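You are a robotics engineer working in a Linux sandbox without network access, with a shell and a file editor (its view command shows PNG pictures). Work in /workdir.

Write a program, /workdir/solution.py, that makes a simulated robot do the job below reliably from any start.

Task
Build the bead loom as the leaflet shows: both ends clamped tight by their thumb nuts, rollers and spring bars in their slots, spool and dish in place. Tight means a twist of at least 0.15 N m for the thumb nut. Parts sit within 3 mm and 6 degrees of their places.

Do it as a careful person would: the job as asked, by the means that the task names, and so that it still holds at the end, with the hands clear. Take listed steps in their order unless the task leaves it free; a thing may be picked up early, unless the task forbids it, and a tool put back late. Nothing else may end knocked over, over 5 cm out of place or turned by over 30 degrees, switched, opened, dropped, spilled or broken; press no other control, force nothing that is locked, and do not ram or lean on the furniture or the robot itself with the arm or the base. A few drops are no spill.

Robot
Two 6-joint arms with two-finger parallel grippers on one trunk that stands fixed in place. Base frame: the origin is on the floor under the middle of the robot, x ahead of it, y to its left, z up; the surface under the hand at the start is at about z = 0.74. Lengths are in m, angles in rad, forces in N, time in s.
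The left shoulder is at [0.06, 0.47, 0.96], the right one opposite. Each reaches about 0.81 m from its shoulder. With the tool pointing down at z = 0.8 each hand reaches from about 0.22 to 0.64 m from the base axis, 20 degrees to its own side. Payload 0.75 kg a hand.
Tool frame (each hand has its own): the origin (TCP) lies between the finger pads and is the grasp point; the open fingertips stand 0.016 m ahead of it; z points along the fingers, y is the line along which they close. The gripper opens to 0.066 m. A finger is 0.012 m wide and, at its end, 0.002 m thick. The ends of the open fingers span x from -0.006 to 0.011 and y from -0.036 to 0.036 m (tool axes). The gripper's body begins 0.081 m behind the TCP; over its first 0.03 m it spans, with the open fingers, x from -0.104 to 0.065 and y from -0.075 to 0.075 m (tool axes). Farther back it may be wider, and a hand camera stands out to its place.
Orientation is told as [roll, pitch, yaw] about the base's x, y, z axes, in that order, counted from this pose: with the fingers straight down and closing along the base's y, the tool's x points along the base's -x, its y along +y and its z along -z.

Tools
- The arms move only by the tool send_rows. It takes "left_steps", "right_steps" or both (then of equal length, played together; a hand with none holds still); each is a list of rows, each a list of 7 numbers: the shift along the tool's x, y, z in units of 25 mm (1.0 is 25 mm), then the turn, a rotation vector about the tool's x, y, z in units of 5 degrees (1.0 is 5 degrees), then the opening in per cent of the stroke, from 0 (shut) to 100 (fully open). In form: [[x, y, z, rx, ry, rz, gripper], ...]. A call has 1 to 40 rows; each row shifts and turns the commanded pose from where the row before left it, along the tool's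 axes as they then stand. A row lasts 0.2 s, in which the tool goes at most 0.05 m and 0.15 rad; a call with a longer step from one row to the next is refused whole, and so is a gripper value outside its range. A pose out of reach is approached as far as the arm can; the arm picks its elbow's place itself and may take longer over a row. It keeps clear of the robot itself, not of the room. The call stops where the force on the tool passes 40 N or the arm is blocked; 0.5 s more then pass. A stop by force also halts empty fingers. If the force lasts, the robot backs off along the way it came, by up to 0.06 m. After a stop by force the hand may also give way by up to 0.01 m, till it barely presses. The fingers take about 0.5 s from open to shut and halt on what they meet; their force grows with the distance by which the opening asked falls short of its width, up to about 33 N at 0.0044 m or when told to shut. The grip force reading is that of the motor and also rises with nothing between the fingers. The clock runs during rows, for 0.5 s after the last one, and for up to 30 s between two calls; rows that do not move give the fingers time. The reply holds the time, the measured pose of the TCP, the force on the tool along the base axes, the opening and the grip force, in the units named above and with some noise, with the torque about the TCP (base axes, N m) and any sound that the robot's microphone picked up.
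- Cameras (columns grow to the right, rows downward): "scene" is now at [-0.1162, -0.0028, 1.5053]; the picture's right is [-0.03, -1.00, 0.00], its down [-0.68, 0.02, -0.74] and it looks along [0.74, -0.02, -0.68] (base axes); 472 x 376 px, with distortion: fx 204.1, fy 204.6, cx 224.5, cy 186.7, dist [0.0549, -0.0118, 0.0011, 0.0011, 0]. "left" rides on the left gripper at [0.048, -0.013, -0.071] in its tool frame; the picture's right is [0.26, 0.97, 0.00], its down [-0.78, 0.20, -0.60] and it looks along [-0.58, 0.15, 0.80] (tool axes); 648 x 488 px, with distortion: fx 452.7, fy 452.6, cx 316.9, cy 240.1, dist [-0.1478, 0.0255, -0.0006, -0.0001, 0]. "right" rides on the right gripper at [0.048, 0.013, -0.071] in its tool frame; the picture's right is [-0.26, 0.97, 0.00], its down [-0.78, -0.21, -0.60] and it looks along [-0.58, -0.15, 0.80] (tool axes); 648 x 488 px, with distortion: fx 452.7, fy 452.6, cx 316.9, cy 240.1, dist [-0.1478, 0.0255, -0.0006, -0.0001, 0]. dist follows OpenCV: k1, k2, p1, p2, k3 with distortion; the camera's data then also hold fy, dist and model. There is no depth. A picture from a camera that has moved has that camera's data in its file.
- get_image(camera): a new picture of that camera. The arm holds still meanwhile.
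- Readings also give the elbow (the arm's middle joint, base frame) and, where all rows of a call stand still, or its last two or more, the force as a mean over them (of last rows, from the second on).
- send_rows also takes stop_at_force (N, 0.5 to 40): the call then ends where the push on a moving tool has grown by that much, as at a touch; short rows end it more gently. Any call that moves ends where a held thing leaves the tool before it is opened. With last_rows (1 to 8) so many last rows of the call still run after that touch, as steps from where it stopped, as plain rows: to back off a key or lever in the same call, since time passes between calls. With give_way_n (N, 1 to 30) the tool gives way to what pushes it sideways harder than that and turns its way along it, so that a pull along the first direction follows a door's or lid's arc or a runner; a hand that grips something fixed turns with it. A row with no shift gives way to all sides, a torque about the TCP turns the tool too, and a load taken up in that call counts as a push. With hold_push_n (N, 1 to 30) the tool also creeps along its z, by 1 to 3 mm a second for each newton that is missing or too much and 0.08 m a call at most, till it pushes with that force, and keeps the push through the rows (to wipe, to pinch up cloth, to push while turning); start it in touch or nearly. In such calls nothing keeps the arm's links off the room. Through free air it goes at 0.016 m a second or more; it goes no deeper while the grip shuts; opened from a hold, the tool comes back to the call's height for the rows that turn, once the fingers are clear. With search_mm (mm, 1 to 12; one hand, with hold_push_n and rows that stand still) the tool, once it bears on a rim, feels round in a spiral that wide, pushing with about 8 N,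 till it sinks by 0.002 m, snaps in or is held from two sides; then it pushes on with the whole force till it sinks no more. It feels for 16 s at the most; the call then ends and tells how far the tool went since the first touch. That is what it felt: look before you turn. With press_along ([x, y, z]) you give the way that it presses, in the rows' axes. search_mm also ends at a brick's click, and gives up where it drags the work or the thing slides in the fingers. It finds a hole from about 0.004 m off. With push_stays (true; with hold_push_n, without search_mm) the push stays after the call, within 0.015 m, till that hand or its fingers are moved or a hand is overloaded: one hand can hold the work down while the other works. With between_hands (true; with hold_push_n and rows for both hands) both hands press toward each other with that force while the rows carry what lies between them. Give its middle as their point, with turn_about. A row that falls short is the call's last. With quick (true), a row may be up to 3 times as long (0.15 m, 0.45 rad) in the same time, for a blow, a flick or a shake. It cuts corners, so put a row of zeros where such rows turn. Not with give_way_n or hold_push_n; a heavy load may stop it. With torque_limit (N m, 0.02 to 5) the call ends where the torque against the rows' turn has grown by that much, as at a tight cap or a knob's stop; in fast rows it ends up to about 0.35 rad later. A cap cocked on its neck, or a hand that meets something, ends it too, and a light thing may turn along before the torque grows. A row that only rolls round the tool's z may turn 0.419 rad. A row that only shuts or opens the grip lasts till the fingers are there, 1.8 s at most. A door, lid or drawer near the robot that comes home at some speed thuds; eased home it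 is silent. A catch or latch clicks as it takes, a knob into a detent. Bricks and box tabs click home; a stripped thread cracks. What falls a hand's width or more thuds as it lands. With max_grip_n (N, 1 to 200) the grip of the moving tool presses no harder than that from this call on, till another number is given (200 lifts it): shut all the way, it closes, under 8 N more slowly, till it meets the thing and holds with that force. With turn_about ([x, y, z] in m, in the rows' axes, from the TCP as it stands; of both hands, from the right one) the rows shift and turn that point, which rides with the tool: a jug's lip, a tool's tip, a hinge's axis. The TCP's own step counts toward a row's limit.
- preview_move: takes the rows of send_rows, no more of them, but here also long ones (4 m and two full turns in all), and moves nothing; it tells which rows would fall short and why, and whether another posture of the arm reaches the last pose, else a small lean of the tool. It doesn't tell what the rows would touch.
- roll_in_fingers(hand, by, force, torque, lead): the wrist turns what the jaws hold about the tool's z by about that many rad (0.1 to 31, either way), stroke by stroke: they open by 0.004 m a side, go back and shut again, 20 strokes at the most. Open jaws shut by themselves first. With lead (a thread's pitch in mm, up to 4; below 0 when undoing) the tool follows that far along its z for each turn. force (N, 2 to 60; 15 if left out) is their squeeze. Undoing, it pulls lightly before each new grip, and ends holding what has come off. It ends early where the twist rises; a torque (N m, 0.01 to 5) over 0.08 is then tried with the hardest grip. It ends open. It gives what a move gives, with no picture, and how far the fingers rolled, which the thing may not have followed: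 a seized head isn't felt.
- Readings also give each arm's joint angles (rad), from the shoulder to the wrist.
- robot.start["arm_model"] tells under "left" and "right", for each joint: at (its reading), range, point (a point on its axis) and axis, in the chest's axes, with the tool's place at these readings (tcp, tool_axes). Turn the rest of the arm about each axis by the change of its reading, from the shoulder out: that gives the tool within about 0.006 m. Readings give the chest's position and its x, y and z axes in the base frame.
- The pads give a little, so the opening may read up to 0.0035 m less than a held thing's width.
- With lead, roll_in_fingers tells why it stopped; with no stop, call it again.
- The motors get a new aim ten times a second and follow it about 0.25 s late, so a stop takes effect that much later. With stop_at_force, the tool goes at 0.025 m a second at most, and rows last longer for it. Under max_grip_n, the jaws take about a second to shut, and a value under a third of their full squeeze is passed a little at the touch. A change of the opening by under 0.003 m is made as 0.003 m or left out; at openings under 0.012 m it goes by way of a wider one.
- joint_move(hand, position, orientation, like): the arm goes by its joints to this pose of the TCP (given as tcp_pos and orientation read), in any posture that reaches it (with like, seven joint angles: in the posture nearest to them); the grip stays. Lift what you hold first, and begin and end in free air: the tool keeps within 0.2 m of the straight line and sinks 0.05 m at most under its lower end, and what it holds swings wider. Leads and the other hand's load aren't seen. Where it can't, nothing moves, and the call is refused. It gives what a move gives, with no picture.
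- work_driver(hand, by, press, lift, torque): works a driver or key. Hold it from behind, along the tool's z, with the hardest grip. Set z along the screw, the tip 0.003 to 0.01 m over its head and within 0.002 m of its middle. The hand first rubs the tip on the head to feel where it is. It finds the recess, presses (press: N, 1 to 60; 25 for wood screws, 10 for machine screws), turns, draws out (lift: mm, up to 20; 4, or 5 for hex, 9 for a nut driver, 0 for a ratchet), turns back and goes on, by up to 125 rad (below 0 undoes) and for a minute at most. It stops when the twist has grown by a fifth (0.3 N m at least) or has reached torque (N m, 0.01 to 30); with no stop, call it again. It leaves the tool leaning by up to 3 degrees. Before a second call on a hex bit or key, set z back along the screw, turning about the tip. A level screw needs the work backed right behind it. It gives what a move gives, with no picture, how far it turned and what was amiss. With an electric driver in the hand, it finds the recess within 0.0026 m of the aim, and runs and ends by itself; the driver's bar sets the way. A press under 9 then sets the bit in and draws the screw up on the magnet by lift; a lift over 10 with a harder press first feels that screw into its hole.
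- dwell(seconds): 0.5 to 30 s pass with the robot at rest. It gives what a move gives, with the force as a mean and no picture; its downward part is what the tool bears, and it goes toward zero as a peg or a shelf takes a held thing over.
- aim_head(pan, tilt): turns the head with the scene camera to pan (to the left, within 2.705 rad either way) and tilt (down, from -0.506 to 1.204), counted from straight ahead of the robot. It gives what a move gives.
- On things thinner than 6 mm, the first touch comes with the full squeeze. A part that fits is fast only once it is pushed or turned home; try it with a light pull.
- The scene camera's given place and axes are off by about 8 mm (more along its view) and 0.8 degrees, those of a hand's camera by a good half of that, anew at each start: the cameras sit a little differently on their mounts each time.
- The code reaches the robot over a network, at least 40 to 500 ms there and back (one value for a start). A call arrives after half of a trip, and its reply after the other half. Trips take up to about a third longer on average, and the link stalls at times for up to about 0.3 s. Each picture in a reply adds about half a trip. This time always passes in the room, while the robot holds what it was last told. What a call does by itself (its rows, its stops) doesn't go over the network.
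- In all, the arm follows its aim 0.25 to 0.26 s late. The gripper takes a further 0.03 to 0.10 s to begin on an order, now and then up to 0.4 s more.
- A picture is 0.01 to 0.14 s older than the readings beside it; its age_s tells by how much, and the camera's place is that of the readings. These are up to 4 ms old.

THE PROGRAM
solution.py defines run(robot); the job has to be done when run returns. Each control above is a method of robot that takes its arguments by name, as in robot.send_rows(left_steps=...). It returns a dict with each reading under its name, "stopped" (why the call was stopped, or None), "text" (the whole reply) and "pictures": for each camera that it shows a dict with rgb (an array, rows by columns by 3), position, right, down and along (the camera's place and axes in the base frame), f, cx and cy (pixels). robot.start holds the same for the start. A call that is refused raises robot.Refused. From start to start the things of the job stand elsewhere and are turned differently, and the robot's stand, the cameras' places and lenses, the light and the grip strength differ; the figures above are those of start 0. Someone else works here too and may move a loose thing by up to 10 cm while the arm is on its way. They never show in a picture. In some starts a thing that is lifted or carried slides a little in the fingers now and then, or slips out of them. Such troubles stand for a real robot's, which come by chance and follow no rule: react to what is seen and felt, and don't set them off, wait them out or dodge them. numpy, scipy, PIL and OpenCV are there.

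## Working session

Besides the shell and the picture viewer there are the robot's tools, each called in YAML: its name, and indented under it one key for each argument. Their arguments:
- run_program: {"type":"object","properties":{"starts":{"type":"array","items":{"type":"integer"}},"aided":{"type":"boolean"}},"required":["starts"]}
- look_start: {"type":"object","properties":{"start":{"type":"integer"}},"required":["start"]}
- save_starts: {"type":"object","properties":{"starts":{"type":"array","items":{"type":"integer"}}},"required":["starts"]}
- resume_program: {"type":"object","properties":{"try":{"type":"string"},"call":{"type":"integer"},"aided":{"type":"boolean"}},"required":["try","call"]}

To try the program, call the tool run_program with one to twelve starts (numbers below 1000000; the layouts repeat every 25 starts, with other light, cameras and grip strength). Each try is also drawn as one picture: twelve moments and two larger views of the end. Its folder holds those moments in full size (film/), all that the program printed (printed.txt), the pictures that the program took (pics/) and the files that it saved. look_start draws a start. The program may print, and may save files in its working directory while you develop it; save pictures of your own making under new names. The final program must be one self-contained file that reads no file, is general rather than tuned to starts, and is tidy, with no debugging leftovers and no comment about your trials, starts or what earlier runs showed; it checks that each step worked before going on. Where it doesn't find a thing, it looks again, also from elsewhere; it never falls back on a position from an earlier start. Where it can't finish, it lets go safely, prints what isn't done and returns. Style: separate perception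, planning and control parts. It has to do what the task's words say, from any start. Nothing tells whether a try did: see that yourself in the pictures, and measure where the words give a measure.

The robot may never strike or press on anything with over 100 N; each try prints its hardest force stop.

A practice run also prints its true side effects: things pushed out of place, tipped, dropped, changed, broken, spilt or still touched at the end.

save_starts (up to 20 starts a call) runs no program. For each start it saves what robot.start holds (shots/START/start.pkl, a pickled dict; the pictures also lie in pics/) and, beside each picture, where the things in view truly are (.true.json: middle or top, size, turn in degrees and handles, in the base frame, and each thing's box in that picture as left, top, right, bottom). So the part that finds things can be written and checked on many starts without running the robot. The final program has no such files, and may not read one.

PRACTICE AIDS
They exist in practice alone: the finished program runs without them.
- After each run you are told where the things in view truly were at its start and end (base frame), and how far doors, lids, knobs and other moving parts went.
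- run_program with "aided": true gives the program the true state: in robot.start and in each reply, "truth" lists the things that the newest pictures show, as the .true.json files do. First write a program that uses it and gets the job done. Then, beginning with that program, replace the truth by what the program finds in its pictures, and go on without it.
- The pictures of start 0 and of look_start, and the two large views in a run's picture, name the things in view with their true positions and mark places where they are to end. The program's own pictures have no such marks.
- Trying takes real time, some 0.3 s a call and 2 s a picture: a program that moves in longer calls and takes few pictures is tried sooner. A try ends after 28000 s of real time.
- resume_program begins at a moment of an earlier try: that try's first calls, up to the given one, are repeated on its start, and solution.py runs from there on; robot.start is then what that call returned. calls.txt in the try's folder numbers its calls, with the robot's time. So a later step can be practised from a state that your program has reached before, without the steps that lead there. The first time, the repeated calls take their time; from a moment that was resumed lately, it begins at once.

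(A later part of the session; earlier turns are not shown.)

```bash
cd /workdir; cat src/1*.py src/2*.py
```

```text
"""Builds the bead loom with two arms and their hand cameras.

The file has five parts: geometry, models of the things, perception, planning and control.
Poses are 4 x 4 matrices in metres; the drawings of the parts are in millimetres.
"""
import copy
import functools
import itertools

import cv2
import numpy as np
from scipy.optimize import least_squares
from scipy.spatial import ConvexHull
from scipy.spatial.transform import Rotation

# ---------------------------------------------------------------------------------------------
# Geometry
# ---------------------------------------------------------------------------------------------

MM = 1e-3
DEG = np.pi / 180
X, Y, Z = np.eye(3)
HANDS = ("left", "right")
TABLE = 0.74
TOOL_DOWN = np.diag([-1.0, 1.0, -1.0])


def pose(rotation=None, place=(0, 0, 0)):
    result = np.eye(4)
    if rotation is not None:
        result[:3, :3] = rotation
    result[:3, 3] = place
    return result


def shift(x, y, z):
    return pose(None, (x, y, z))


def turn(vector):
    return cv2.Rodrigues(np.array(vector, float))[0]


def spin(vector):
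    return pose(turn(vector))


def turn_vector(rotation):
    return Rotation.from_matrix(rotation[:3, :3]).as_rotvec()


def level(x, y, z, yaw=0.0):
    return pose(turn(yaw * Z), (x, y, z))


def inverse(frame):
    return pose(frame[:3, :3].T, -frame[:3, :3].T @ frame[:3, 3])


def carry(frame, points):
    return np.asarray(points, float) @ frame[:3, :3].T + frame[:3, 3]


def nudge(frame, step):
    """The frame shifted by step[:3] and turned about its own origin by step[3:], in outer axes."""
    return pose(turn(step[3:]) @ frame[:3, :3], frame[:3, 3] + step[:3])


def offset(start, end):
    """The step that nudges start onto end."""
    return np.r_[end[:3, 3] - start[:3, 3], turn_vector(end[:3, :3] @ start[:3, :3].T)]


def raised(frame, height):
    return shift(0, 0, height) @ frame


def unit(vectors):
    return vectors / (np.linalg.norm(vectors, axis=-1, keepdims=True) + 1e-12)


def wrap(angle):
    return (angle + np.pi) % (2 * np.pi) - np.pi


def yaw_of(frame):
    return np.arctan2(frame[1, 0], frame[0, 0])


def distance(first, second):
    """Horizontal distance between two frames."""
    return np.linalg.norm(first[:2, 3] - second[:2, 3])


class Kinematics:
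    """One arm: waist, shoulder, elbow, forearm roll, wrist pitch and wrist roll."""

    UPPER, FORE, WRIST = 0.3059, 0.3, 0.1997

    def __init__(self, hand):
        self.shoulder = np.array([0.06, 0.47 if hand == "left" else -0.47, 0.96])

    def chain(self, joints):
        """The tool's pose, and each joint's axis and place."""
        rotation, place = np.eye(3), self.shoulder
        axes, places = [], []
        lengths = (0, self.UPPER, self.FORE, 0, self.WRIST, 0)
        for angle, axis, length in zip(joints, (Z, Y, Y, Z, Y, Z), lengths):
            axes.append(rotation @ axis)
            places.append(place)
            rotation = rotation @ turn(angle * axis)
            place = place + length * rotation[:, 2]
        return pose(rotation, place), np.array(axes), np.array(places)

    def forward(self, joints):
        return self.chain(joints)[0]

    def jacobian(self, joints, point=None):
        tool, axes, places = self.chain(joints)
        point = tool[:3, 3] if point is None else point
        return np.vstack([np.cross(axes, point - places).T, axes.T])

    def solve(self, tools):
        """Joint angles for one tool pose or many; the elbow is straight where they are out of reach."""
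        along, side = tools[..., :3, 2], tools[..., :3, 1]
        wrist = tools[..., :3, 3] - self.WRIST * along - self.shoulder
        waist = np.arctan2(wrist[..., 1], wrist[..., 0])
        cosine = ((wrist ** 2).sum(-1) - self.UPPER ** 2 - self.FORE ** 2) / (2 * self.UPPER * self.FORE)
        elbow = np.arccos(np.clip(cosine, -1, 1))
        shoulder = (np.arctan2(np.hypot(wrist[..., 0], wrist[..., 1]), wrist[..., 2])
                    - np.arctan2(self.FORE * np.sin(elbow), self.UPPER + self.FORE * np.cos(elbow)))
        slope = shoulder + elbow
        across = np.stack([-np.sin(waist), np.cos(waist), 0 * waist], -1)
        forearm = np.stack([np.cos(waist) * np.sin(slope), np.sin(waist) * np.sin(slope), np.cos(slope)], -1)
        hinge = unit(np.cross(forearm, along))
        twist = np.arctan2((np.cross(across, hinge) * forearm).sum(-1), (across * hinge).sum(-1))
        pitch = np.arccos(np.clip((forearm * along).sum(-1), -1, 1))
        roll = np.arctan2((np.cross(hinge, side) * along).sum(-1), (hinge * side).sum(-1))
        return np.stack([waist, shoulder, elbow, twist, pitch, roll], -1)


# ---------------------------------------------------------------------------------------------
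# Models: drawings of the parts and of the gripper
# ---------------------------------------------------------------------------------------------

OUT, IN, UP, DOWN = (1, 0), (-1, 0), (0, 1), (0, -1)
RACK_SLOTS = (-57, -19, 19, 57)


class Shape:
    """Edges to match in pictures, convex solids that hide and collide, and their paint."""

    def __init__(self, spacing):
        self.spacing = spacing
        self.edges, self.limbs, self.corners, self.planes, self.paints = [], [], [], [], []

    def steps(self, length, least=1):
        count = max(least, round(abs(length) / self.spacing))
        return (np.arange(count) + 0.5) / count

    def edge(self, start, end, first, second):
        """A straight edge between two faces with these normals."""
        start, end = np.array(start, float), np.array(end, float)
        for share in self.steps(np.linalg.norm(end - start)):
            self.edges.append(np.r_[(start + share * (end - start)) * MM, unit(end - start), first, second])

    def ring(self, radius, height, first, second, centre=(0, 0)):
        """A round edge; the normals of its faces are given as (outward, upward)."""
        for angle in 2 * np.pi * self.steps(2 * np.pi * radius, 12):
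            out = np.array([np.cos(angle), np.sin(angle), 0])
            self.edges.append(np.r_[(np.r_[centre, height] + radius * out) * MM, np.cross(Z, out),
                                    first[0] * out + first[1] * Z, second[0] * out + second[1] * Z])

    def solid(self, paint, points):
        hull = ConvexHull(np.array(points, float) * MM)
        self.corners.append(hull.points[hull.vertices])
        self.planes.append(np.unique(hull.equations.round(6), axis=0))
        self.paints.append(paint)

    def box(self, paint, xs, ys, zs):
        self.solid(paint, list(itertools.product(xs, ys, zs)))

    def cylinder(self, paint, radius, low, high, centre=(0, 0), outline=1.0):
        """An upright cylinder; outline is the density of the samples on its sides."""
        self.solid(paint, [(centre[0] + radius * np.cos(a), centre[1] + radius * np.sin(a), z)
                           for a in np.arange(16) * np.pi / 8 for z in (low, high)])
        for share in self.steps(outline * (high - low)) if outline else ():
            self.limbs.append(np.r_[centre, low + share * (high - low), radius] * MM)

    def slab(self, paint, half_x, half_y, height, corner, lower_edges=True):
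        self.box(paint, (-half_x, half_x), (-half_y, half_y), (0, height - 1.2))
        for side in (1, -1):
            for z, normal in [(height, Z), (0, -Z)][:1 + lower_edges]:
                x, y = half_x - corner, half_y - corner
                self.edge((-x, side * half_y, z), (x, side * half_y, z), side * Y, normal)
                self.edge((side * half_x, -y, z), (side * half_x, y, z), side * X, normal)

    def cheeks(self, paint, posts, foot, inner, outer):
        """Two slotted walls. Each post is (left, right, top, height of the floor to its right)."""
        bevel, profile = 1.9, [(posts[0][0], foot)]
        pieces = []
        for (left, right, top, floor), following in zip(posts, posts[1:] + [None]):
            cap = [(left, top - bevel), (left + bevel, top), (right - bevel, top), (right, top - bevel)]
            profile += cap + [(right, floor)]
            pieces.append(cap + [(left, foot - 1), (right, foot - 1)])
            if following and following[0] > right:
                profile.append((following[0], floor))
                pieces.append(list(itertools.product((right, following[0]), (foot - 1, floor))))
        profile = np.array([p for p, before in zip(profile, [None] + profile) if p != before])
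        along = unit(np.diff(profile, axis=0))
        normals = np.c_[-along[:, 1], 0 * along[:, 0], along[:, 0]]
        for side in (1, -1):
            for y, facing in ((side * outer, side * Y), (side * inner, -side * Y)):
                for start, end, normal in zip(profile, profile[1:], normals):
                    self.edge((start[0], y, start[1]), (end[0], y, end[1]), normal, facing)
            for (x, z), first, second in zip(profile[1:], normals, normals[1:]):
                self.edge((x, side * outer, z), (x, side * inner, z), first, second)
            self.edge((posts[0][0], side * inner, foot), (posts[-1][1], side * inner, foot), -side * Y, -side * Y)
            for piece in pieces:
                self.solid(paint, [(x, side * y, z) for x, z in piece for y in (inner, outer)])

    def add(self, other, frame):
        """Takes in a finished upright drawing at this pose."""
        edges = other.edges.reshape(-1, 4, 3) @ frame[:3, :3].T
        edges[:, 0] += frame[:3, 3]
        self.edges += list(edges.reshape(-1, 12))
        self.limbs += list(np.c_[carry(frame, other.limbs[:, :3]), other.limbs[:, 3]])
        for paint, corners in zip(other.paints, other.corners):
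            self.solid(paint, carry(frame, corners) / MM)

    def finish(self, rotation=np.eye(3)):
        """Closes the drawing and turns it as a whole."""
        self.axis = rotation @ Z
        self.edges = (np.reshape(self.edges, (-1, 4, 3)) @ rotation.T).reshape(-1, 12)
        self.limbs = np.reshape(self.limbs, (-1, 4)) @ pose(rotation).T
        self.corners = [corners @ rotation.T for corners in self.corners]
        most = max(len(planes) for planes in self.planes)
        self.planes = np.array([np.resize(planes, (most, 4)) for planes in self.planes]) @ pose(rotation).T
        self.hull = np.vstack(self.corners)
        self.middle = (self.hull.min(0) + self.hull.max(0)) / 2
        self.radius = np.linalg.norm(self.hull - self.middle, axis=1).max()
        self.sample_skin()
        self.probes = np.vstack([self.hull, self.edges[::2, :3], self.skin[:120]])
        return self

    def sample_skin(self, count=400):
        triangles, paints = [], []
        for corners, paint in zip(self.corners, self.paints):
            faces = corners[ConvexHull(corners).simplices]
            triangles += list(faces)
            paints += [paint] * len(faces)
        triangles, chance = np.array(triangles), np.random.default_rng(0)
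        normals = np.cross(triangles[:, 1] - triangles[:, 0], triangles[:, 2] - triangles[:, 0])
        areas = np.linalg.norm(normals, axis=1)
        picks = chance.choice(len(areas), count, p=areas / areas.sum())
        points = (chance.dirichlet([1, 1, 1], count)[:, :, None] * triangles[picks]).sum(1)
        outside = self.gap(points) > -0.1 * MM
        self.skin, self.skin_normals = points[outside], unit(normals[picks][outside])
        self.skin_paints = np.array(paints)[picks][outside]

    def gap(self, points):
        """A lower bound on the distance of each point from the solids; negative inside."""
        return (np.tensordot(points, self.planes[..., :3], (-1, -1)) + self.planes[..., 3]).max(-1).min(-1)

    def hides(self, points, eye, grown=-0.2 * MM):
        near = np.tensordot(points, self.planes[..., :3], (-1, -1)) + self.planes[..., 3] - grown
        far = self.planes[..., :3] @ eye + self.planes[..., 3] - grown
        crossing = near / (near - far + 1e-15)
        enters = np.where((near > 0) & (far <= 0), crossing, 0).max(-1)
        leaves = np.where((near <= 0) & (far > 0), crossing, 1).min(-1)
        return ((enters < leaves) & ~((near > 0) & (far > 0)).any(-1)).any(-1)

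    def contour(self, eye):
        """Points and directions of the edges that can be seen from eye."""
        points, along, first, second = np.split(self.edges, 4, axis=1)
        sight = unit(eye - points)
        facing = np.maximum((sight * first).sum(1), (sight * second).sum(1)) > 0.02
        points, along = [points[facing]], [along[facing]]
        centres, radii = self.limbs[:, :3], self.limbs[:, 3:]
        across = np.cross(self.axis, eye - centres)
        cosine = radii / (np.linalg.norm(across, axis=1, keepdims=True) + 1e-9)
        across, sine = unit(across), np.sqrt(np.maximum(0, 1 - cosine ** 2))
        for side in (1, -1):
            rim = centres + radii * (cosine * np.cross(across, self.axis) + side * sine * across)
            points.append(rim[cosine[:, 0] < 1])
            along.append(np.tile(self.axis, (len(points[-1]), 1)))
        points, along = np.vstack(points), np.vstack(along)
        free = ~self.hides(points, eye)
        return points[free], along[free]


def draw_board():
    shape = Shape(5.0)
    shape.slab("walnut", 168, 60, 20, 8, lower_edges=False)
    pins = [((64, 0), 42.2, "brass"), ((-64, 0), 42.2, "brass"), ((124, 0), 28.9, "brass"),
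            ((-124, 0), 28.9, "brass"), ((0, 36), 46.2, "brass")]
    for centre, top, paint in pins:
        shape.cylinder(paint, 2.75, 20, top - 0.5, centre, outline=2)
        shape.ring(2.1, top, UP, UP, centre)
        shape.ring(2.75, 20, OUT, OUT, centre)
    shape.ring(25.3, 19, IN, IN, (0, -26))
    return shape.finish()


def draw_end():
    shape = Shape(3.0)
    shape.slab("beech", 56, 28.95, 9.5, 3)
    for x in (-38, 22):
        shape.ring(3.2, 8.5, IN, UP, (x, 0))
    posts = [(-1.75, 6.65, 62.7, 52.65), (13.5, 26, 62.7, 37.6), (26, 37.7, 39.5, 25.5), (46.6, 55.1, 39.5, 9.5)]
    shape.cheeks("beech", posts, 9.5, 21.15, 28.8)
    return shape.finish()


def draw_rack():
    shape = Shape(4.0)
    shape.slab("card", 78, 34, 6, 4, lower_edges=False)
    posts = []
    for x in RACK_SLOTS:
        posts += [(x - 19, x - 4.5, 24, 12), (x + 4.5, x + 19, 24, 22.1 if x < RACK_SLOTS[-1] else 6)]
    shape.cheeks("card", posts, 6, 21.05, 28.85)
    return shape.finish()


def draw_nut():
    shape = Shape(1.5)
    shape.cylinder("brass", 12.7, 5.6, 13.4)
    shape.cylinder("brass", 8, 0, 5.6, outline=0)
    shape.ring(12.35, 14, OUT, UP)
    shape.ring(12.7, 5.6, OUT, DOWN)
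    shape.ring(3.28, 14, IN, UP)
    shape.ring(3.28, 0, IN, DOWN)
    shape.ring(7.7, 0, DOWN, DOWN)
    return shape.finish()


def draw_spool():
    shape = Shape(1.5)
    shape.cylinder("yarn", 13.4, 3, 31)
    for side in (1, -1):
        shape.cylinder("beech", 14, 17 + 14 * side, 17 + 16.3 * side)
        shape.ring(14, 17 + 16.3 * side, OUT, (0, side))
        shape.ring(14, 17 + 14.2 * side, OUT, OUT)
        shape.ring(13.5, 17 + 12.3 * side, OUT, OUT)
        shape.ring(3.3, 17 + 16.2 * side, IN, (0, side))
    return shape.finish()


def draw_dish():
    shape = Shape(2.5)
    shape.cylinder("china", 24.9, 0, 21.4)
    shape.ring(25, 21.4, OUT, UP)
    shape.ring(21.8, 22, IN, UP)
    shape.ring(24.9, 0.6, OUT, DOWN)
    return shape.finish()


def draw_rod(paint, body, shoulder, neck, knob, start, end):
    """A roller or a spring bar along x: radii of body, neck and knobs, and where they meet."""
    shape = Shape(1.5)
    shape.cylinder(paint, body, -shoulder, shoulder)
    for side in (1, -1):
        shape.cylinder(paint, neck, side * shoulder, side * start)
        shape.cylinder(paint, knob, side * start, side * end)
        shape.ring(body, side * shoulder, OUT, (0, side))
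        shape.ring(knob, side * start, OUT, (0, -side))
        shape.ring(knob, side * end, OUT, (0, side))
    return shape.finish(turn(np.pi / 2 * Y))


def finger_section(side, opening, depth):
    """The four corners of a finger at that depth behind its tip."""
    xs = (8.7 + 0.204 * depth, -1.1 - 0.363 * depth)
    ys = (0.102 * depth - 0.15, 2.15 + 0.426 * depth)
    return [np.array([x, side * (opening / 2 + y), 16 - depth]) for x in xs for y in ys]


@functools.lru_cache(None)
def draw_fingers(opening):
    """The fingers in the tool's frame."""
    shape = Shape(1.5)
    for side in (1, -1):
        section = functools.partial(finger_section, side, opening)
        shape.solid("black", section(0) + section(54))
        knuckle = [(x, side * (opening / 2 + y), z) for x in (-26, 27) for y in (7, 27) for z in (-50, -80)]
        shape.solid("black", section(54) + knuckle)
        shape.edge(section(0)[0], section(0)[2], -side * Y, -side * Y)
        shape.edge(section(0)[2], section(40)[2], -side * Y, -side * Y)
        shape.edge(section(0)[1], section(25)[1], X, X)
    return shape.finish()


def fingers(width):
    return draw_fingers(round(width / MM))


def draw_housing():
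    shape = Shape(1.0)
    shape.box("black", (-32, 32), (-76, 76), (-125, -79))
    shape.box("black", (30, 66), (-26, 26), (-100, -64))
    shape.box("black", (-105, -30), (-26, 26), (-160, -92))
    return shape.finish()


SHAPES = {"board": draw_board(), "end": draw_end(), "rack": draw_rack(), "nut": draw_nut(),
          "spool": draw_spool(), "dish": draw_dish(),
          "roller": draw_rod("teal", 8, 19.6, 4, 8.8, 30, 38.2),
          "bar": draw_rod("steel", 5.4, 19.1, 3, 5.6, 31.3, 33.9)}
HOUSING = draw_housing()
RODS, ROUND = ("roller", "bar"), ("nut", "spool", "dish")
PARTS = {"end": 2, "nut": 2, "roller": 2, "bar": 2, "dish": 1, "spool": 1}
FULL_OPENING = 0.066

# The ways in which each kind can lie on something level.
HEADINGS = [spin(angle * DEG * Z) for angle in range(0, 360, 30)]
ON_SIDE = [heading @ spin(np.pi / 2 * Y) for heading in HEADINGS]
UPRIGHT, UPSIDE_DOWN = np.eye(4), spin(np.pi * Y)
LIES = {"end": HEADINGS, "roller": HEADINGS[:6], "bar": HEADINGS[:6], "spool": [UPRIGHT] + ON_SIDE[:6],
        "nut": [UPRIGHT, UPSIDE_DOWN] + ON_SIDE, "dish": [UPRIGHT, UPSIDE_DOWN] + ON_SIDE}


def end_place(side):
    """Where an end sits on the board, on side 0 or 1."""
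    return spin(side * np.pi * Z) @ shift(102 * MM, 0, 20 * MM)


@functools.lru_cache(None)
def draw_loom(sides):
    """The board with its ends mounted on these sides."""
    shape = Shape(5.0)
    shape.add(SHAPES["board"], np.eye(4))
    for side in sides:
        shape.add(SHAPES["end"], end_place(side))
    return shape.finish()


class Thing:
    """A thing, resting with its origin at a known height; seat is set while it sits on another.
    A nut that has been spun down keeps the twists that its further strokes have met."""

    def __init__(self, kind, frame, height):
        self.kind, self.shape, self.frame, self.height = kind, SHAPES[kind], frame, height
        self.seat, self.twists, self.moves = None, [], 0

    @property
    def tight(self):
        """The twist reads coarsely, and the less of it the fingers pass on, the more strokes it takes."""
        return len(self.twists) >= np.interp(np.median(self.twists or 0), (0.08, 0.11, 0.16, 0.25), (100, 30, 18, 6))

    @property
    def placed(self):
        return bool(self.seat) and self.seat.host.kind != "rack"

    @property
    def middle(self):
        return carry(self.frame, self.shape.middle)


class Seat:
    """A part's place on its host, or with no host on the table. A part that is lowered onto it meets
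    its rim at the height entry, and comes to rest at the height floor."""

    def __init__(self, kind, host, frame, entry, floor=0.0):
        self.kind, self.host, self.local, self.entry, self.floor = kind, host, frame, entry, floor

    @property
    def frame(self):
        return self.host.frame @ self.local if self.host else self.local


def seats_on(host):
    """The places that a board or an end offers."""
    if host.kind == "end":
        return [Seat("roller", host, level(42.15 * MM, 0, 29.5 * MM, np.pi / 2), 17 * MM),
                Seat("bar", host, level(10.1 * MM, 0, 55.65 * MM, np.pi / 2), 10 * MM)]
    seats = [Seat("dish", host, shift(0, -26 * MM, 13 * MM), 7 * MM),
             Seat("spool", host, shift(0, 36 * MM, 20 * MM), 26.2 * MM)]
    for side in (0, 1):
        seats += [Seat("end", host, end_place(side), 22.2 * MM),
                  Seat("nut", host, end_place(side) @ shift(-38 * MM, 0, 9.5 * MM), 12.7 * MM, 6 * MM)]
    return seats
```

```bash
cd /workdir; sed -n 1,330p src/3*.py
```

```text
# ---------------------------------------------------------------------------------------------
# Perception: pictures, model fitting and the calibration of the arms
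# ---------------------------------------------------------------------------------------------

# Warmth and greenness of each paint as against the table, and their spreads.
PAINTS = {"table": (0.0, 0.0, 0.11, 0.06), "walnut": (0.88, -0.015, 0.3, 0.05),
          "beech": (0.85, 0.045, 0.33, 0.055), "card": (0.6, 0.015, 0.2, 0.06),
          "brass": (1.25, 0.32, 0.6, 0.19), "yarn": (0.72, -1.0, 0.45, 0.75),
          "china": (0.31, 0.005, 0.18, 0.05), "teal": (-0.58, 0.36, 0.42, 0.2),
          "steel": (0.25, -0.005, 0.17, 0.07)}
MARGIN = np.array([30, 22])


class View:
    """An undistorted picture of a hand camera."""

    def __init__(self, picture):
        height, width = picture["rgb"].shape[:2]
        self.focal = picture["f"]
        self.size = np.array([width, height]) + 2 * MARGIN
        self.centre = np.array([picture["cx"], picture["cy"]]) + MARGIN
        lens = np.array([[picture["f"], 0, picture["cx"]], [0, picture["fy"], picture["cy"]], [0, 0, 1]])
        ideal = np.array([[self.focal, 0, self.centre[0]], [0, self.focal, self.centre[1]], [0, 0, 1]])
        columns, rows = cv2.initUndistortRectifyMap(lens, np.array(picture["dist"], float), None, ideal,
                                                    tuple(map(int, self.size)), cv2.CV_32FC1)
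        rgb = cv2.remap(picture["rgb"], columns, rows, cv2.INTER_CUBIC, borderMode=cv2.BORDER_REPLICATE)
        self.image = cv2.GaussianBlur(rgb.astype(np.float32), (0, 0), 0.6)
        inside = (columns > 2) & (columns < width - 3) & (rows > 2) & (rows < height - 3)
        self.covered = np.pad(inside[3:-3, 3:-3], 3)
        self.clear = self.covered
        red, green, blue = np.moveaxis(np.log(cv2.GaussianBlur(self.image, (0, 0), 0.9) + 2), 2, 0)
        self.warmth, self.greenness = red - blue, green - (red + blue) / 2
        left, _, right = np.linalg.svd(np.array([picture["right"], picture["down"], picture["along"]]).T)
        self.told = self.camera = pose(left @ right, picture["position"])
        self.hand = self.joints = self.tool = self.gripper = None
        self.tint, self.maps = (0.0, 0.0), {}

    def place(self, calibration, gripper):
        """Works out where the camera truly was, and masks the fingers."""
        self.tool, self.gripper = calibration.tool(self.joints), gripper
        self.camera = self.tool @ calibration.mount
        self.clear = self.covered & ~self.silhouette(gripper, self.tool, 4)

    def silhouette(self, shape, frame, grown):
        mask = np.zeros(self.covered.shape, np.uint8)
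        for corners in shape.corners:
            points = carry(inverse(self.camera) @ frame, corners)
            if points[:, 2].min() < 4 * MM:
                points = np.linspace(points[:, None], points[None], 12).reshape(-1, 3)
                points = points[points[:, 2] > 4 * MM]
            if len(points) > 2:
                pixels = self.focal * points[:, :2] / points[:, 2:] + self.centre
                cv2.fillConvexPoly(mask, cv2.convexHull(pixels.astype(np.int32)), 1)
        return cv2.dilate(mask, np.ones((2 * grown + 1,) * 2, np.uint8)) > 0

    def table_tint(self):
        """The table's colour in this camera: bluer than the grey fingers."""
        light = self.image.mean(2)
        grey = np.median(self.warmth[self.covered & (light < np.percentile(light, 15))])
        table = self.clear & (light > 70) & (np.abs(self.warmth - grey + 0.23) < 0.12)
        if table.mean() < 0.03:
            return grey - 0.21, 0.02
        return np.median(self.warmth[table]), np.median(self.greenness[table])

    def paint(self, name):
        """How well each pixel matches a paint, from 0 to 1."""
        if name not in self.maps:
            warm, green, warm_spread, green_spread = PAINTS[name]
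            off = (((self.warmth - self.tint[0] - warm) / warm_spread) ** 2
                   + ((self.greenness - self.tint[1] - green) / green_spread) ** 2)
            self.maps[name] = (1 / (1 + off ** 3)).astype(np.float32)
        return self.maps[name]

    def pixels(self, points):
        seen = carry(inverse(self.camera), points)
        return self.focal * seen[..., :2] / np.maximum(seen[..., 2:], 1e-4) + self.centre

    def ground(self, pixels, height):
        """Where the lines of sight through these pixels meet a level plane."""
        flat = (np.asarray(pixels, float) - self.centre) / self.focal
        rays = np.concatenate([flat, np.ones(flat.shape[:-1] + (1,))], -1) @ self.camera[:3, :3].T
        return self.camera[:3, 3] + rays * (height - self.camera[2, 3]) / np.minimum(rays[..., 2:], -1e-3)

    def look_up(self, layer, pixels):
        index = np.clip(np.round(pixels), 0, self.size - 1).astype(int)
        return layer[index[..., 1], index[..., 0]]

    def find_edges(self, pixels, normals, reach, paint):
        """For each pixel the offset along its normal of the likeliest edge, and its strength."""
        steps = np.arange(-reach - 3, reach + 3.01, 0.5)

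        def profile(layer, sideways):
            grid = (pixels + sideways * normals[:, ::-1] * [1, -1])[:, None] + steps[:, None] * normals[:, None]
            return cv2.remap(layer, grid.astype(np.float32), None, cv2.INTER_LINEAR,
                             borderMode=cv2.BORDER_REPLICATE)

        colours = sum(profile(self.image, sideways) for sideways in (-1.5, 0, 1.5)) / 3
        change = colours[:, 2:] - colours[:, :-2]
        light = change.mean(2, keepdims=True)
        strength = cv2.GaussianBlur(np.sqrt((light ** 2).sum(2) + 2 * ((change - light) ** 2).sum(2)), (5, 1), 1)
        before, here, after = strength[:, 2:-4], strength[:, 3:-3], strength[:, 4:-2]
        painted = profile(paint, 0)
        sides = painted[:, :-8], painted[:, 8:]
        liking = 0.4 + 0.3 * np.maximum(*sides) + 0.6 * np.abs(sides[0] - sides[1])
        steps = steps[4:-4]
        merit = ((here >= before) & (here > after)) * np.sqrt(here) * liking * np.exp(-(steps / reach) ** 2)
        best = np.arange(len(pixels)), merit.argmax(1)
        curve = np.minimum(before[best] - 2 * here[best] + after[best], -1e-6)
        found = merit[best] > 0
        return found * (steps[best[1]] + 0.25 * (before[best] - after[best]) / curve), found * here[best]


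class Guess:
    """An expected pose with its spread: three shifts and three turns along the given axes."""

    def __init__(self, frame, shifts, turns, axes=None):
        self.frame = frame
        self.spread = np.r_[np.broadcast_to(shifts, 3), np.broadcast_to(turns, 3)]
        self.axes = np.kron(np.eye(2), np.eye(3) if axes is None else axes)
        self.information = self.axes @ np.diag(self.spread ** -2) @ self.axes.T

    def narrow(self, match, good):
        """Takes in a fit if it is good, allowing for the error in its camera's place."""
        if match.merit > good:
            self.frame, self.information = match.frame, self.information + match.information / 16


def resting(frame, sideways, yaw, slack=1.0):
    """A guess for a thing that rests on something level."""
    return Guess(frame, (sideways, sideways, 0.5 * MM * slack), (0.25 * DEG * slack, 0.25 * DEG * slack, yaw))


class Match:
    """A fitted pose: the share of edges that agree, of paint that agrees, and of the thing in sight,
    and the number of edge points that it rests on."""

    def __init__(self, frame, edges=0.0, paint=0.0, sight=0.0, count=0, information=None):
        self.frame, self.edges, self.paint, self.sight = frame, edges, paint, sight
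        self.count, self.information = count, information
        self.merit = edges * min(1.0, 0.2 + 1.3 * paint) * min(1.0, max((sight / 0.5) ** 0.25, (count / 250) ** 0.15))


def edge_weight(count):
    """Each edge point is good to 0.3 px, but many of them are worth no more than forty."""
    return 11 * 40 / max(40, count)


class Fitter:
    """Fits one shape in one view. Blockers are (shape, pose) pairs that may stand in front of it."""

    def __init__(self, view, shape, blockers=(), held=False):
        self.view, self.shape = view, shape
        self.blockers = list(blockers) + [(view.gripper, view.tool)] * held
        self.mask = view.covered if held else view.clear
        paints = set(shape.skin_paints) & set(PAINTS)
        self.paint = np.max([view.paint(name) for name in paints] or [np.ones_like(view.warmth)], 0)
        self.chance = np.random.default_rng(0)

    def in_sight(self, points):
        free = self.view.look_up(self.mask, self.view.pixels(points))
        eye = self.view.camera[:3, 3]
        for shape, frame in self.blockers:
            middle, rays = carry(frame, shape.middle) - eye, unit(points - eye)
            near = free & (np.linalg.norm(np.cross(rays, middle), axis=1) < shape.radius)
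            if near.any():
                back = inverse(frame)
                free[near] = ~shape.hides(carry(back, points[near]), carry(back, eye))
        return free

    def outline(self, frame):
        """The edge points in sight, their pixels and normals, and their share of all that face the camera."""
        points, along = self.shape.contour(carry(inverse(frame), self.view.camera[:3, 3]))
        free = self.in_sight(carry(frame, points))
        points, along = points[free], along[free]
        pixels = self.view.pixels(carry(frame, points))
        normals = unit(self.view.pixels(carry(frame, points + 1e-4 * along)) - pixels)[:, ::-1] * [-1, 1]
        return points, pixels, normals, free.mean()

    def slopes(self, points, normals, pivot):
        """How the points' pixels move along the normals as the thing shifts and turns about a pivot."""
        seen = carry(inverse(self.view.camera), points)
        slope = np.c_[normals, -(normals * seen[:, :2]).sum(1) / seen[:, 2]] * self.view.focal / seen[:, 2:]
        slope = slope @ self.view.camera[:3, :3].T
        return np.c_[slope, np.cross(points - pivot, slope)]

    def doubt(self, frame, point):
        """How far off a fit in this view may leave the thing near a point."""
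        points, _, normals, _ = self.outline(frame)
        slopes = self.slopes(carry(frame, points), normals, point)
        information = slopes.T @ slopes * edge_weight(len(points)) / 16
        variances = np.diag(np.linalg.inv(information + resting(frame, 5 * MM, 3 * DEG, 2).information))
        return np.sqrt(variances @ [1, 1, 0.3, 0, 0, 0.04 ** 2])

    def refine(self, frame, guess, reaches):
        """Robust Gauss-Newton on the edges, searched within a shrinking reach in pixels."""
        for reach in reaches:
            points, pixels, normals, sight = self.outline(frame)
            if len(points) < 15:
                return Match(frame)
            offsets, strength = self.view.find_edges(pixels, normals, reach, self.paint)
            targets, trust = pixels + offsets[:, None] * normals, np.clip((strength - 2) / 5, 0, 1)
            for _ in range(4):
                errors = ((targets - self.view.pixels(carry(frame, points))) * normals).sum(1)
                weights = trust / (1 + (errors / (0.3 * reach)) ** 2) ** 2 * edge_weight(len(points))
                slopes = self.slopes(carry(frame, points), normals, frame[:3, 3])
                information = slopes.T @ (slopes * weights[:, None])
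                pull = slopes.T @ (weights * errors) + guess.information @ offset(frame, guess.frame)
                frame = nudge(frame, np.linalg.solve(information + guess.information, pull))
        return Match(frame, np.mean(trust * (np.abs(errors) < 1.2)), self.painted(frame), sight, len(points), information)

    def painted(self, frame):
        """The share of the visible skin that has its own paint."""
        skin, paints = carry(frame, self.shape.skin), self.shape.skin_paints
        free = self.in_sight(skin) & ~self.shape.hides(self.shape.skin, carry(inverse(frame), self.view.camera[:3, 3]))
        shares = [self.view.look_up(self.view.paint(name), self.view.pixels(skin[free & (paints == name)]))
                  for name in set(paints) & set(PAINTS)]
        return float(np.concatenate(shares).mean()) if shares and free.any() else 1.0

    def rough(self, guess, count):
        """The few distinct poses that cover most of the paint, from samples that close in on them."""
        view, skin = self.view, self.shape.skin[:200]
        evidence = cv2.GaussianBlur((1.3 * self.paint - 0.7 * view.paint("table") - 0.3) * view.clear, (0, 0), 1.5)
        eye = view.camera[:3, 3]

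        def cover(moves):
            turns = (Rotation.from_rotvec(moves[:, 3:]).as_matrix() @ guess.frame[:3, :3]).swapaxes(1, 2)
            points = skin @ turns + (guess.frame[:3, 3] + moves[:, :3])[:, None]
            rays = points - eye
            areas = np.abs((self.shape.skin_normals[:200] @ turns * rays).sum(2)) / (rays ** 2).sum(2) ** 1.5
            return points, areas

        whole = cover(np.zeros((1, 6)))[1].sum()
        steps = self.chance.normal(size=(800, 6))
        scales = np.minimum(1, np.r_[[self.shape.radius] * 3, [1] * 3] / guess.spread)
        for scale in (0.5, 0.35, 0.25, 0.15, 0.1, 0.06, 0):
            moves = (steps * guess.spread) @ guess.axes.T
            points, areas = cover(moves)
            merit = (view.look_up(evidence, view.pixels(points)) * areas).sum(1) / whole - 0.01 * (steps ** 2).sum(1)
            best = []
            while len(best) < count and merit.max() > -np.inf:
                best.append(merit.argmax())
                apart = np.linalg.norm(points[:, :20] - points[best[-1], :20], axis=2).mean(1)
                merit[apart < 0.2 * self.shape.radius] = -np.inf
            kept = np.repeat(steps[best], 80, 0)
            noise = self.chance.normal(size=kept.shape) * self.chance.uniform(0.2, 1.2, (len(kept), 1))
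            steps = np.vstack([steps[best], kept + scale * scales * noise])
        return [nudge(guess.frame, moves[index]) for index in best]

    def match(self, guess, tries=4, enough=0.7):
        """The best fit near a guess."""
        span = guess.spread[:3].max() + guess.spread[3:].max() * self.shape.radius * 0.3
        size = self.view.focal / np.linalg.norm(guess.frame[:3, 3] - self.view.camera[:3, 3])
        widest = size * min(1.5 * span, 0.2 * self.shape.radius)
        reaches = [reach for reach in (24, 18, 13, 9) if reach < widest] + [6, 4, 3, 2, 2]
        best = self.refine(guess.frame, guess, reaches)
        if best.merit < enough and tries:
            for frame in self.rough(guess, tries):
                best = max(best, self.refine(frame, guess, reaches), key=lambda match: match.merit)
        for _ in range(2 * tries):
            if not 0.1 < best.merit < enough:
                break
            most = np.r_[[0.04 * self.shape.radius + MM] * 3, [3 * DEG] * 3]
            jolt = guess.axes @ (np.minimum(guess.spread, most) * self.chance.normal(size=6))
            again = self.refine(nudge(best.frame, jolt), guess, reaches[-7:])
            best = max(best, again, key=lambda match: match.merit)
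        return best


def find_mount(view, told):
    """The camera's place on the gripper, from the outline of the open fingers; None if unclear."""
    view.camera = told
    fitter, guess = Fitter(view, fingers(FULL_OPENING)), Guess(np.eye(4), 6 * MM, 0.4 * DEG)
    for _ in range(30):
        match = fitter.refine(shift(*fitter.chance.normal(0, 4 * MM, 3)), guess, (30, 20, 12, 8, 5, 3, 2))
        if match.edges > 0.9:
            return inverse(match.frame) @ told
    return None


class Calibration:
    """Where one arm's tool and camera truly are, given what its motors read."""

    # Joint offsets, shift and tilt of the shoulder, shift and turn of the camera.
    SPREAD = np.r_[[1.1 * DEG] * 3, [3 * DEG] * 3, [4 * MM] * 3, [0.15 * DEG] * 2, [0.3 * MM] * 3, [0.2 * DEG] * 3]

    def __init__(self, hand, mount):
        self.kinematics = Kinematics(hand)
        self.first_mount = mount
        self.assume(np.zeros(len(self.SPREAD)))

    def assume(self, scaled):
        self.scaled, values = scaled, scaled * self.SPREAD
        self.offsets, shoulder = values[:6], shift(*self.kinematics.shoulder)
        self.base = nudge(shoulder, np.r_[values[6:11], 0]) @ inverse(shoulder)
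        self.mount = nudge(self.first_mount, values[11:])

    def remount(self, mount):
        self.first_mount = mount
        self.assume(self.scaled)

    def tool(self, joints):
        return self.base @ self.kinematics.forward(joints + self.offsets)

    def joints(self, tools):
        return self.kinematics.solve(inverse(self.base) @ tools) - self.offsets


class Sighting:
    """A free fit of a thing that lay level at a known height; equal keys mean it lay unmoved."""

    def __init__(self, view, match, key, height):
        self.hand, self.joints, self.key, self.height = view.hand, view.joints, key, height
        self.frame, self.seen = match.frame, inverse(view.camera) @ match.frame
        lever = np.eye(6)
        lever[:3, 3:] = np.cross(np.eye(3), match.frame[:3, 3] - view.camera[:3, 3]).T
        wobble = lever @ np.diag(np.square([0.2 * MM] * 3 + [0.07 * DEG] * 3)) @ lever.T
        self.weight = np.linalg.cholesky(np.linalg.inv(np.linalg.inv(match.information) + wobble)).T


def calibrate(calibrations, sightings):
    """Adjusts the calibrations till the sightings agree; returns the sightings' misfits."""
    keys = {sighting.key: sighting.frame for sighting in sightings}
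    count = len(Calibration.SPREAD)

    def misfits(values):
        for index, hand in enumerate(HANDS):
            calibrations[hand].assume(values[count * index:][:count].copy())
        places = dict(zip(keys, values[2 * count:].reshape(-1, 3) * [MM, MM, DEG]))
```

```bash
cd /workdir; sed -n 330,630p src/3*.py
```

```text
        places = dict(zip(keys, values[2 * count:].reshape(-1, 3) * [MM, MM, DEG]))
        errors = [values[:2 * count]]
        for sighting in sightings:
            arm, (x, y, yaw) = calibrations[sighting.hand], places[sighting.key]
            error = sighting.weight @ offset(level(x, y, sighting.height, yaw),
                                             arm.tool(sighting.joints) @ arm.mount @ sighting.seen)
            errors.append(error / (1 + error @ error / 40) ** 0.35)
        return np.concatenate(errors)

    start = [calibrations[hand].scaled for hand in HANDS]
    start += [np.r_[frame[:2, 3] / MM, yaw_of(frame) / DEG] for frame in keys.values()]
    solution = least_squares(misfits, np.concatenate(start), method="lm")
    return np.linalg.norm(misfits(solution.x)[2 * count:].reshape(-1, 6), axis=1)


def blobs(view, mask, height, least_area):
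    """The middles, on a level plane, of the patches of a mask that cover at least that area."""
    mask = cv2.morphologyEx(mask.astype(np.uint8), cv2.MORPH_OPEN, np.ones((3, 3), np.uint8))
    _, labels, stats, _ = cv2.connectedComponentsWithStats(mask)
    found = []
    for label in np.flatnonzero(stats[1:, cv2.CC_STAT_AREA] > 40) + 1:
        places = view.ground(np.argwhere(labels == label)[:, ::-1], height)
        ranges = np.linalg.norm(places - view.camera[:3, 3], axis=1)
        near = (ranges < 0.6) & (np.abs(places[:, 1]) < 0.62) & (places[:, 0] > 0.12)
        places, areas = places[near], (ranges[near] / view.focal) ** 2
        if areas.sum() > least_area:
            found.append((areas.sum(), np.average(places, 0, areas)))
    return [middle for _, middle in sorted(found, key=lambda blob: -blob[0])]


class Clutter:
    """A map of the table: where it was seen bare, and where something unknown stands on it."""

    CELL, ORIGIN, CELLS = 0.01, np.array([0.1, -0.7]), (100, 140)

    def __init__(self):
        grid = np.indices(self.CELLS).transpose(1, 2, 0) * self.CELL + self.ORIGIN
        self.points = np.dstack([grid, np.full(self.CELLS, TABLE)])
        self.bare, self.covered = np.zeros(self.CELLS, bool), np.zeros(self.CELLS, bool)
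        self.distances = 0.66 - grid[..., 0]

    def learn(self, views, things):
        for view in views:
            unexplained = view.clear.copy()
            for thing in things:
                unexplained &= ~view.silhouette(thing.shape, thing.frame, 8)
            pixels = view.pixels(self.points)
            seen = view.look_up(unexplained, pixels)
            table = view.look_up(cv2.blur(view.paint("table"), (5, 5)), pixels)
            self.bare |= seen & (table > 0.5)
            self.covered |= seen & (table < 0.1)
        unknown = cv2.morphologyEx((self.covered & ~self.bare).astype(np.uint8), cv2.MORPH_OPEN, np.ones((3, 3), np.uint8))
        unknown[self.points[..., 0] < 0.3] = 0
        outside, inside = (cv2.distanceTransform(mask, cv2.DIST_L2, 5) for mask in (1 - unknown, unknown))
        self.distances = np.minimum(outside - inside - 0.5, 30) * self.CELL

    def gap(self, points):
        """The distance from unknown things, which are taken to lean away like the leaflet."""
        index = np.clip(np.round((points[..., :2] - self.ORIGIN) / self.CELL), 0, np.subtract(self.CELLS, 1))
        return self.distances[index[..., 0].astype(int), index[..., 1].astype(int)] + 0.3 * (points[..., 2] - TABLE)


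# The paint that shows each kind up, how high it lies, and the least area worth a fit.
SIGNS = {"board": ("walnut", 0.02, 8e-3), "rack": ("teal", 0.016, 1.5e-4), "end": ("beech", 0.02, 1.5e-3),
         "nut": ("brass", 0.01, 1.5e-4), "spool": ("yarn", 0.017, 1e-4), "dish": ("china", 0.014, 5e-4),
         "roller": ("teal", 0.009, 2e-4), "bar": ("steel", 0.006, 1e-4)}
# The least merit of a fit that counts.
GOOD = {"board": 0.6, "loom": 0.45, "rack": 0.42, "end": 0.5, "nut": 0.5, "spool": 0.5, "dish": 0.5,
        "roller": 0.45, "bar": 0.45}


class World:
    """What is known of the things, and how pictures update it."""

    def __init__(self):
        self.things, self.lost, self.seats, self.clutter = [], [], [], Clutter()

    def all(self, kind):
        return [thing for thing in self.things if thing.kind == kind]

    @property
    def board(self):
        return self.all("board")[0]

    def loose(self, kind):
        return [thing for thing in self.all(kind) if not thing.placed]

    def seated(self, kind):
        return [thing for thing in self.all(kind) if thing.placed]

    def open_seats(self, kind):
        hosts, taken = self.all("board") + self.seated("end"), [thing.seat for thing in self.things]
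        return [seat for seat in self.seats if seat.kind == kind and seat.host in hosts and seat not in taken]

    def lose(self, thing):
        thing.seat, thing.moves = None, thing.moves + 1
        self.lost.append([thing] + self.riders(thing))
        self.things = [other for other in self.things if other not in self.lost[-1]]

    def sought(self, kind):
        return next((group[0] for group in self.lost if group[0].kind == kind), None)

    def add(self, kind, frame, height=TABLE):
        thing = self.sought(kind)
        if thing:
            self.things += self.lost.pop([group[0] for group in self.lost].index(thing))
            self.move(thing, frame)
            thing.height = height
            return thing
        thing = Thing(kind, frame, height)
        self.things.append(thing)
        if kind in ("board", "end"):
            self.seats += seats_on(thing)
        return thing

    def riders(self, host):
        """The things that sit on this one, directly or not."""
        direct = [thing for thing in self.things if thing.seat and thing.seat.host is host]
        return direct + [rider for thing in direct for rider in self.riders(thing)]

    def move(self, thing, frame):
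        """Moves a thing, and with it all that it is assembled with."""
        change = pose(turn(offset(thing.frame, frame)[3:]), frame[:3, 3]) @ shift(*-thing.frame[:3, 3])
        while thing.seat:
            thing = thing.seat.host
        for moved in [thing] + self.riders(thing):
            moved.frame = change @ moved.frame

    def missing(self, kind):
        return PARTS.get(kind, 1) - len(self.all(kind))

    def mounted(self, host):
        return [end for end in sum(self.lost, self.things) if end.kind == "end" and end.seat and end.seat.host is host]

    def fitter(self, view, kind, thing=None, held=False):
        """Fits a thing past all the others; the board is fitted as one piece with its mounted ends."""
        ends = self.mounted(thing)
        shape = draw_loom(tuple(sorted(int(end.seat.local[0, 3] < 0) for end in ends))) if ends else SHAPES[kind]
        others = [(other.shape, other.frame) for other in self.things if other is not thing and other not in ends]
        return Fitter(view, shape, others, held)

    def track(self, view, thing, sideways=2 * MM, yaw=2 * DEG, slack=1.5):
        """Refits a resting thing near its last pose; True if it is seen there."""
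        guess = resting(raised(levelled(thing), thing.height - thing.frame[2, 3]), sideways, yaw, slack)
        good = GOOD["loom" if thing.kind == "board" else thing.kind]
        match = self.fitter(view, thing.kind, thing).match(guess, enough=good + 0.15)
        if match.merit < good:
            return False
        self.move(thing, match.frame)
        return True

    def track_held(self, view, thing, slack=1.0):
        """Refits a thing between the fingers; True if it is seen there."""
        guess = Guess(thing.frame, slack * np.array([1.5, 0.5, 1.5]) * MM, slack * np.array([1, 2.5, 1]) * DEG,
                      view.tool[:3, :3])
        match = self.fitter(view, thing.kind, thing, held=True).match(guess, enough=GOOD[thing.kind])
        if match.merit < GOOD[thing.kind] - 0.1:
            return False
        thing.frame = match.frame
        return True

    def fit_seat(self, view, seat, thing=None):
        """The pose of a part that is seen within 3 mm and 6 degrees of its seat, or else None."""
        rest = raised(seat.frame, 0 if thing and thing.tight else seat.floor / 2)
        guess = Guess(rest, (MM, MM, 4 * MM), (2 * DEG, 2 * DEG, 2 * DEG))
        match = self.fitter(view, seat.kind, thing).match(guess, tries=2, enough=GOOD[seat.kind] + 0.1)
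        error = offset(rest, match.frame)
        near = np.linalg.norm(error[:3]) < 3 * MM + rest[2, 3] - seat.frame[2, 3] and np.linalg.norm(error[3:]) < 6 * DEG
        return match.frame if near and match.merit > GOOD[seat.kind] else None

    def follow_nut(self, view, nut):
        """Refits the loom round the nut between the fingers. Gives the nut's height over its seat,
        or None if they aren't seen."""
        loom = self.fitter(view, "board", self.board).match(resting(levelled(self.board), 4 * MM, 4 * DEG), enough=0.45)
        if loom.merit < 0.3:
            return None
        self.move(self.board, raised(loom.frame, TABLE - loom.frame[2, 3]))
        guess = Guess(raised(nut.frame, nut.seat.floor / 2), (2 * MM, 2 * MM, 2 * MM), 0.5 * DEG)
        match = self.fitter(view, "nut", nut, held=True).match(guess, enough=GOOD["nut"])
        if match.merit < GOOD["nut"] - 0.1:
            return None
        step = offset(nut.frame, match.frame)
        self.move(nut, shift(*step[:2], 0) @ nut.frame)
        return step[2]

    def discover(self, view, kind, slack=1.5):
        """Looks all over a view for things of a kind that stand upright on the table and aren't known yet."""
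        shape, sought, (paint, height, area) = SHAPES[kind], self.sought(kind), SIGNS[kind]
        mask = (view.paint(shape.paints[0] if sought else paint) > 0.5) & view.clear
        for thing in self.things:
            mask &= ~view.silhouette(thing.shape, thing.frame, 5)
        fitter, matches = self.fitter(view, kind, sought), []
        yaw, sight = 0.01 if kind in ROUND else np.pi, 0.35 if sought else 0.6
        for middle in [middle for middle in blobs(view, mask, TABLE + height, area) if on_table(view, shape, middle)][:5]:
            guess = resting(level(*(middle - shape.middle)[:2], TABLE), min(0.4 * shape.radius, 0.04), yaw, slack)
            matches.append(fitter.match(guess, tries=3 if kind in ROUND else 6, enough=0.8))
            if kind not in ROUND:
                matches.append(fitter.match(resting(matches[-1].frame @ spin(np.pi * Z), 5 * MM, 3 * DEG, slack), tries=0))
        heading, good = sought.frame[:3, 0] if sought else np.zeros(3), GOOD["loom" if self.mounted(sought) else kind]
        for match in sorted(matches, key=lambda match: -match.merit - 0.05 * heading @ match.frame[:3, 0]):
            apart = all(distance(match.frame, other.frame) > shape.radius for other in self.all(kind))
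            apart &= all(board.shape.gap(carry(inverse(board.frame), match.frame[:3, 3])) > MM for board in self.all("board"))
            if self.missing(kind) and apart and match.merit > good and match.sight > sight:
                self.add(kind, match.frame)

    def gap(self, points):
        """How far points are from the table and the known things."""
        gaps = [thing.shape.gap(carry(inverse(thing.frame), points)) for thing in self.things]
        return np.min(gaps + [points[:, 2] - TABLE], 0)

    def hints(self, view, kind):
        """Where patches of a part's paint that no known thing explains lie, on the table or on things."""
        paint, height, area = SIGNS[kind]
        mask = (view.paint(paint) > 0.5) & view.clear
        for thing in self.things:
            mask &= ~view.silhouette(thing.shape, thing.frame, 3) | (view.paint(paint) > view.paint(thing.shape.paints[0]))
        rays = [np.linspace(view.camera[:3, 3], middle, 200) for middle in blobs(view, mask, TABLE + height, area)]
        return [ray[np.argmax(self.gap(ray) < height + MM)] for ray in rays[:5]]

    def landed(self, shape, frame, eye):
        """The nearest pose along the line of sight at which a shape rests on something, or None."""
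        way = unit(carry(frame, shape.middle) - eye)
        steps = np.arange(-30, 31)[:, None] * MM * way
        free = np.array([self.gap(carry(frame, shape.probes[::2]) + step).min() > -2 * MM for step in steps])
        stops = steps[:-1][free[:-1] & ~free[1:]]
        return shift(*min(stops, key=np.linalg.norm) + 1.5 * MM * way / way[2]) @ frame if len(stops) else None

    def locate(self, views, kind, point):
        """The pose of a part that lies anyhow near a point, or None if most views don't show one.
        Of the poses in which it rests on something, the one that explains most edges wins."""
        shape, fitters, starts, best = SHAPES[kind], [self.fitter(view, kind) for view in views], [], (0, None)
        for lie, fitter in itertools.product(LIES[kind], fitters):
            match = fitter.match(Guess(shift(*point) @ lie @ shift(*-shape.middle), 9 * MM, 12 * DEG), tries=2)
            if abs((lie[:3, :3] @ shape.axis - match.frame[:3, :3] @ shape.axis)[2]) < 0.75:
                starts.append((match, fitter))
        for start, first in sorted(starts, key=lambda pair: -pair[0].merit)[:3 * len(views)]:
            for frame, tilt, worth in ((flattened(shape, start.frame), 0.3 * DEG, 1), (start.frame, 8 * DEG, 0.75)):
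                frame = self.landed(shape, frame, first.view.camera[:3, 3])
                if frame is None:
                    continue
                guess = Guess(frame, (4 * MM, 4 * MM, 0.3 * MM), (tilt, tilt, 5 * DEG))
                for fitter in sorted(fitters, key=lambda fitter: fitter is not first):
                    guess.narrow(fitter.refine(guess.frame, guess, (9, 6, 4, 3, 2)), 0.8 * GOOD[kind])
                checks = [fitter.refine(guess.frame, Guess(guess.frame, 0.5 * MM, DEG), (4, 3, 2)) for fitter in fitters]
                evidence = worth * sum(check.count * max(0, check.edges - 0.4) for check in checks)
                if evidence > best[0] and np.median([check.merit for check in checks]) > 0.9 * GOOD[kind]:
                    best = evidence, guess.frame
        return best[1]

    def read_rack(self, view):
        """Finds the rods that lie in the rack's slots."""
        for rack, x in itertools.product(self.all("rack"), RACK_SLOTS):
            for kind, height in (("roller", 16 * MM), ("bar", 15 * MM)):
                frame = rack.frame @ level(x * MM, 0, height, np.pi / 2)
                taken = any(distance(frame, rod.frame) < 0.015 for rod in self.things if rod.kind in RODS)
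                if self.missing(kind) and not taken:
                    match = self.fitter(view, kind).match(resting(frame, 1.5 * MM, 1.5 * DEG), tries=2, enough=0.6)
                    if match.merit > GOOD[kind] and match.paint > 0.3 and match.sight > 0.6:
                        rod = self.add(kind, match.frame, TABLE + height)
                        rod.seat = Seat(kind, rack, inverse(rack.frame) @ rod.frame, 12 * MM)

    def read_seats(self, view, kind):
        """Finds missing parts that sit in their seats after all."""
        for seat in self.open_seats(kind):
            if self.missing(kind):
                self.track(view, seat.host)
                if self.fit_seat(view, seat) is not None:
                    self.put(self.add(kind, seat.frame), seat)

    def put(self, thing, seat):
        thing.frame, thing.height, thing.twists = seat.frame, seat.frame[2, 3], []
        thing.seat = seat if seat.host else None


def flattened(shape, frame):
    """The pose turned so that the shape's axis is upright or level, whichever is nearer."""
    axis = frame[:3, :3] @ shape.axis
    hinge = np.cross(axis, unit(axis * (Z if abs(axis[2]) > 0.7 else X + Y)))
    return nudge(frame, np.r_[0, 0, 0, unit(hinge) * np.arcsin(np.linalg.norm(hinge))])


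def levelled(thing):
    """The pose of a resting thing, or of a seat, without the slight tilt that a fit leaves."""
    frame = thing.frame
    if thing.kind in RODS:
        frame = level(*frame[:3, 3], yaw_of(frame)) @ spin(-np.arcsin(frame[2, 0]) * Y)
    flat = flattened(SHAPES[thing.kind], frame)
    return flat if np.linalg.norm(offset(frame, flat)) < 4 * DEG else frame


def on_table(view, shape, middle):
    """Whether bare table shows around a thing, as it doesn't around a drawing in the leaflet."""
    angles = np.arange(36) * 10 * DEG
    ring = middle * [1, 1, 0] + TABLE * Z
    pixels = view.pixels(ring + 1.2 * shape.radius * np.c_[np.cos(angles), np.sin(angles), 0 * angles])
    clear = view.look_up(view.clear, pixels)
    return clear.sum() > 5 and view.look_up(view.paint("table"), pixels[clear]).mean() > 0.2
```

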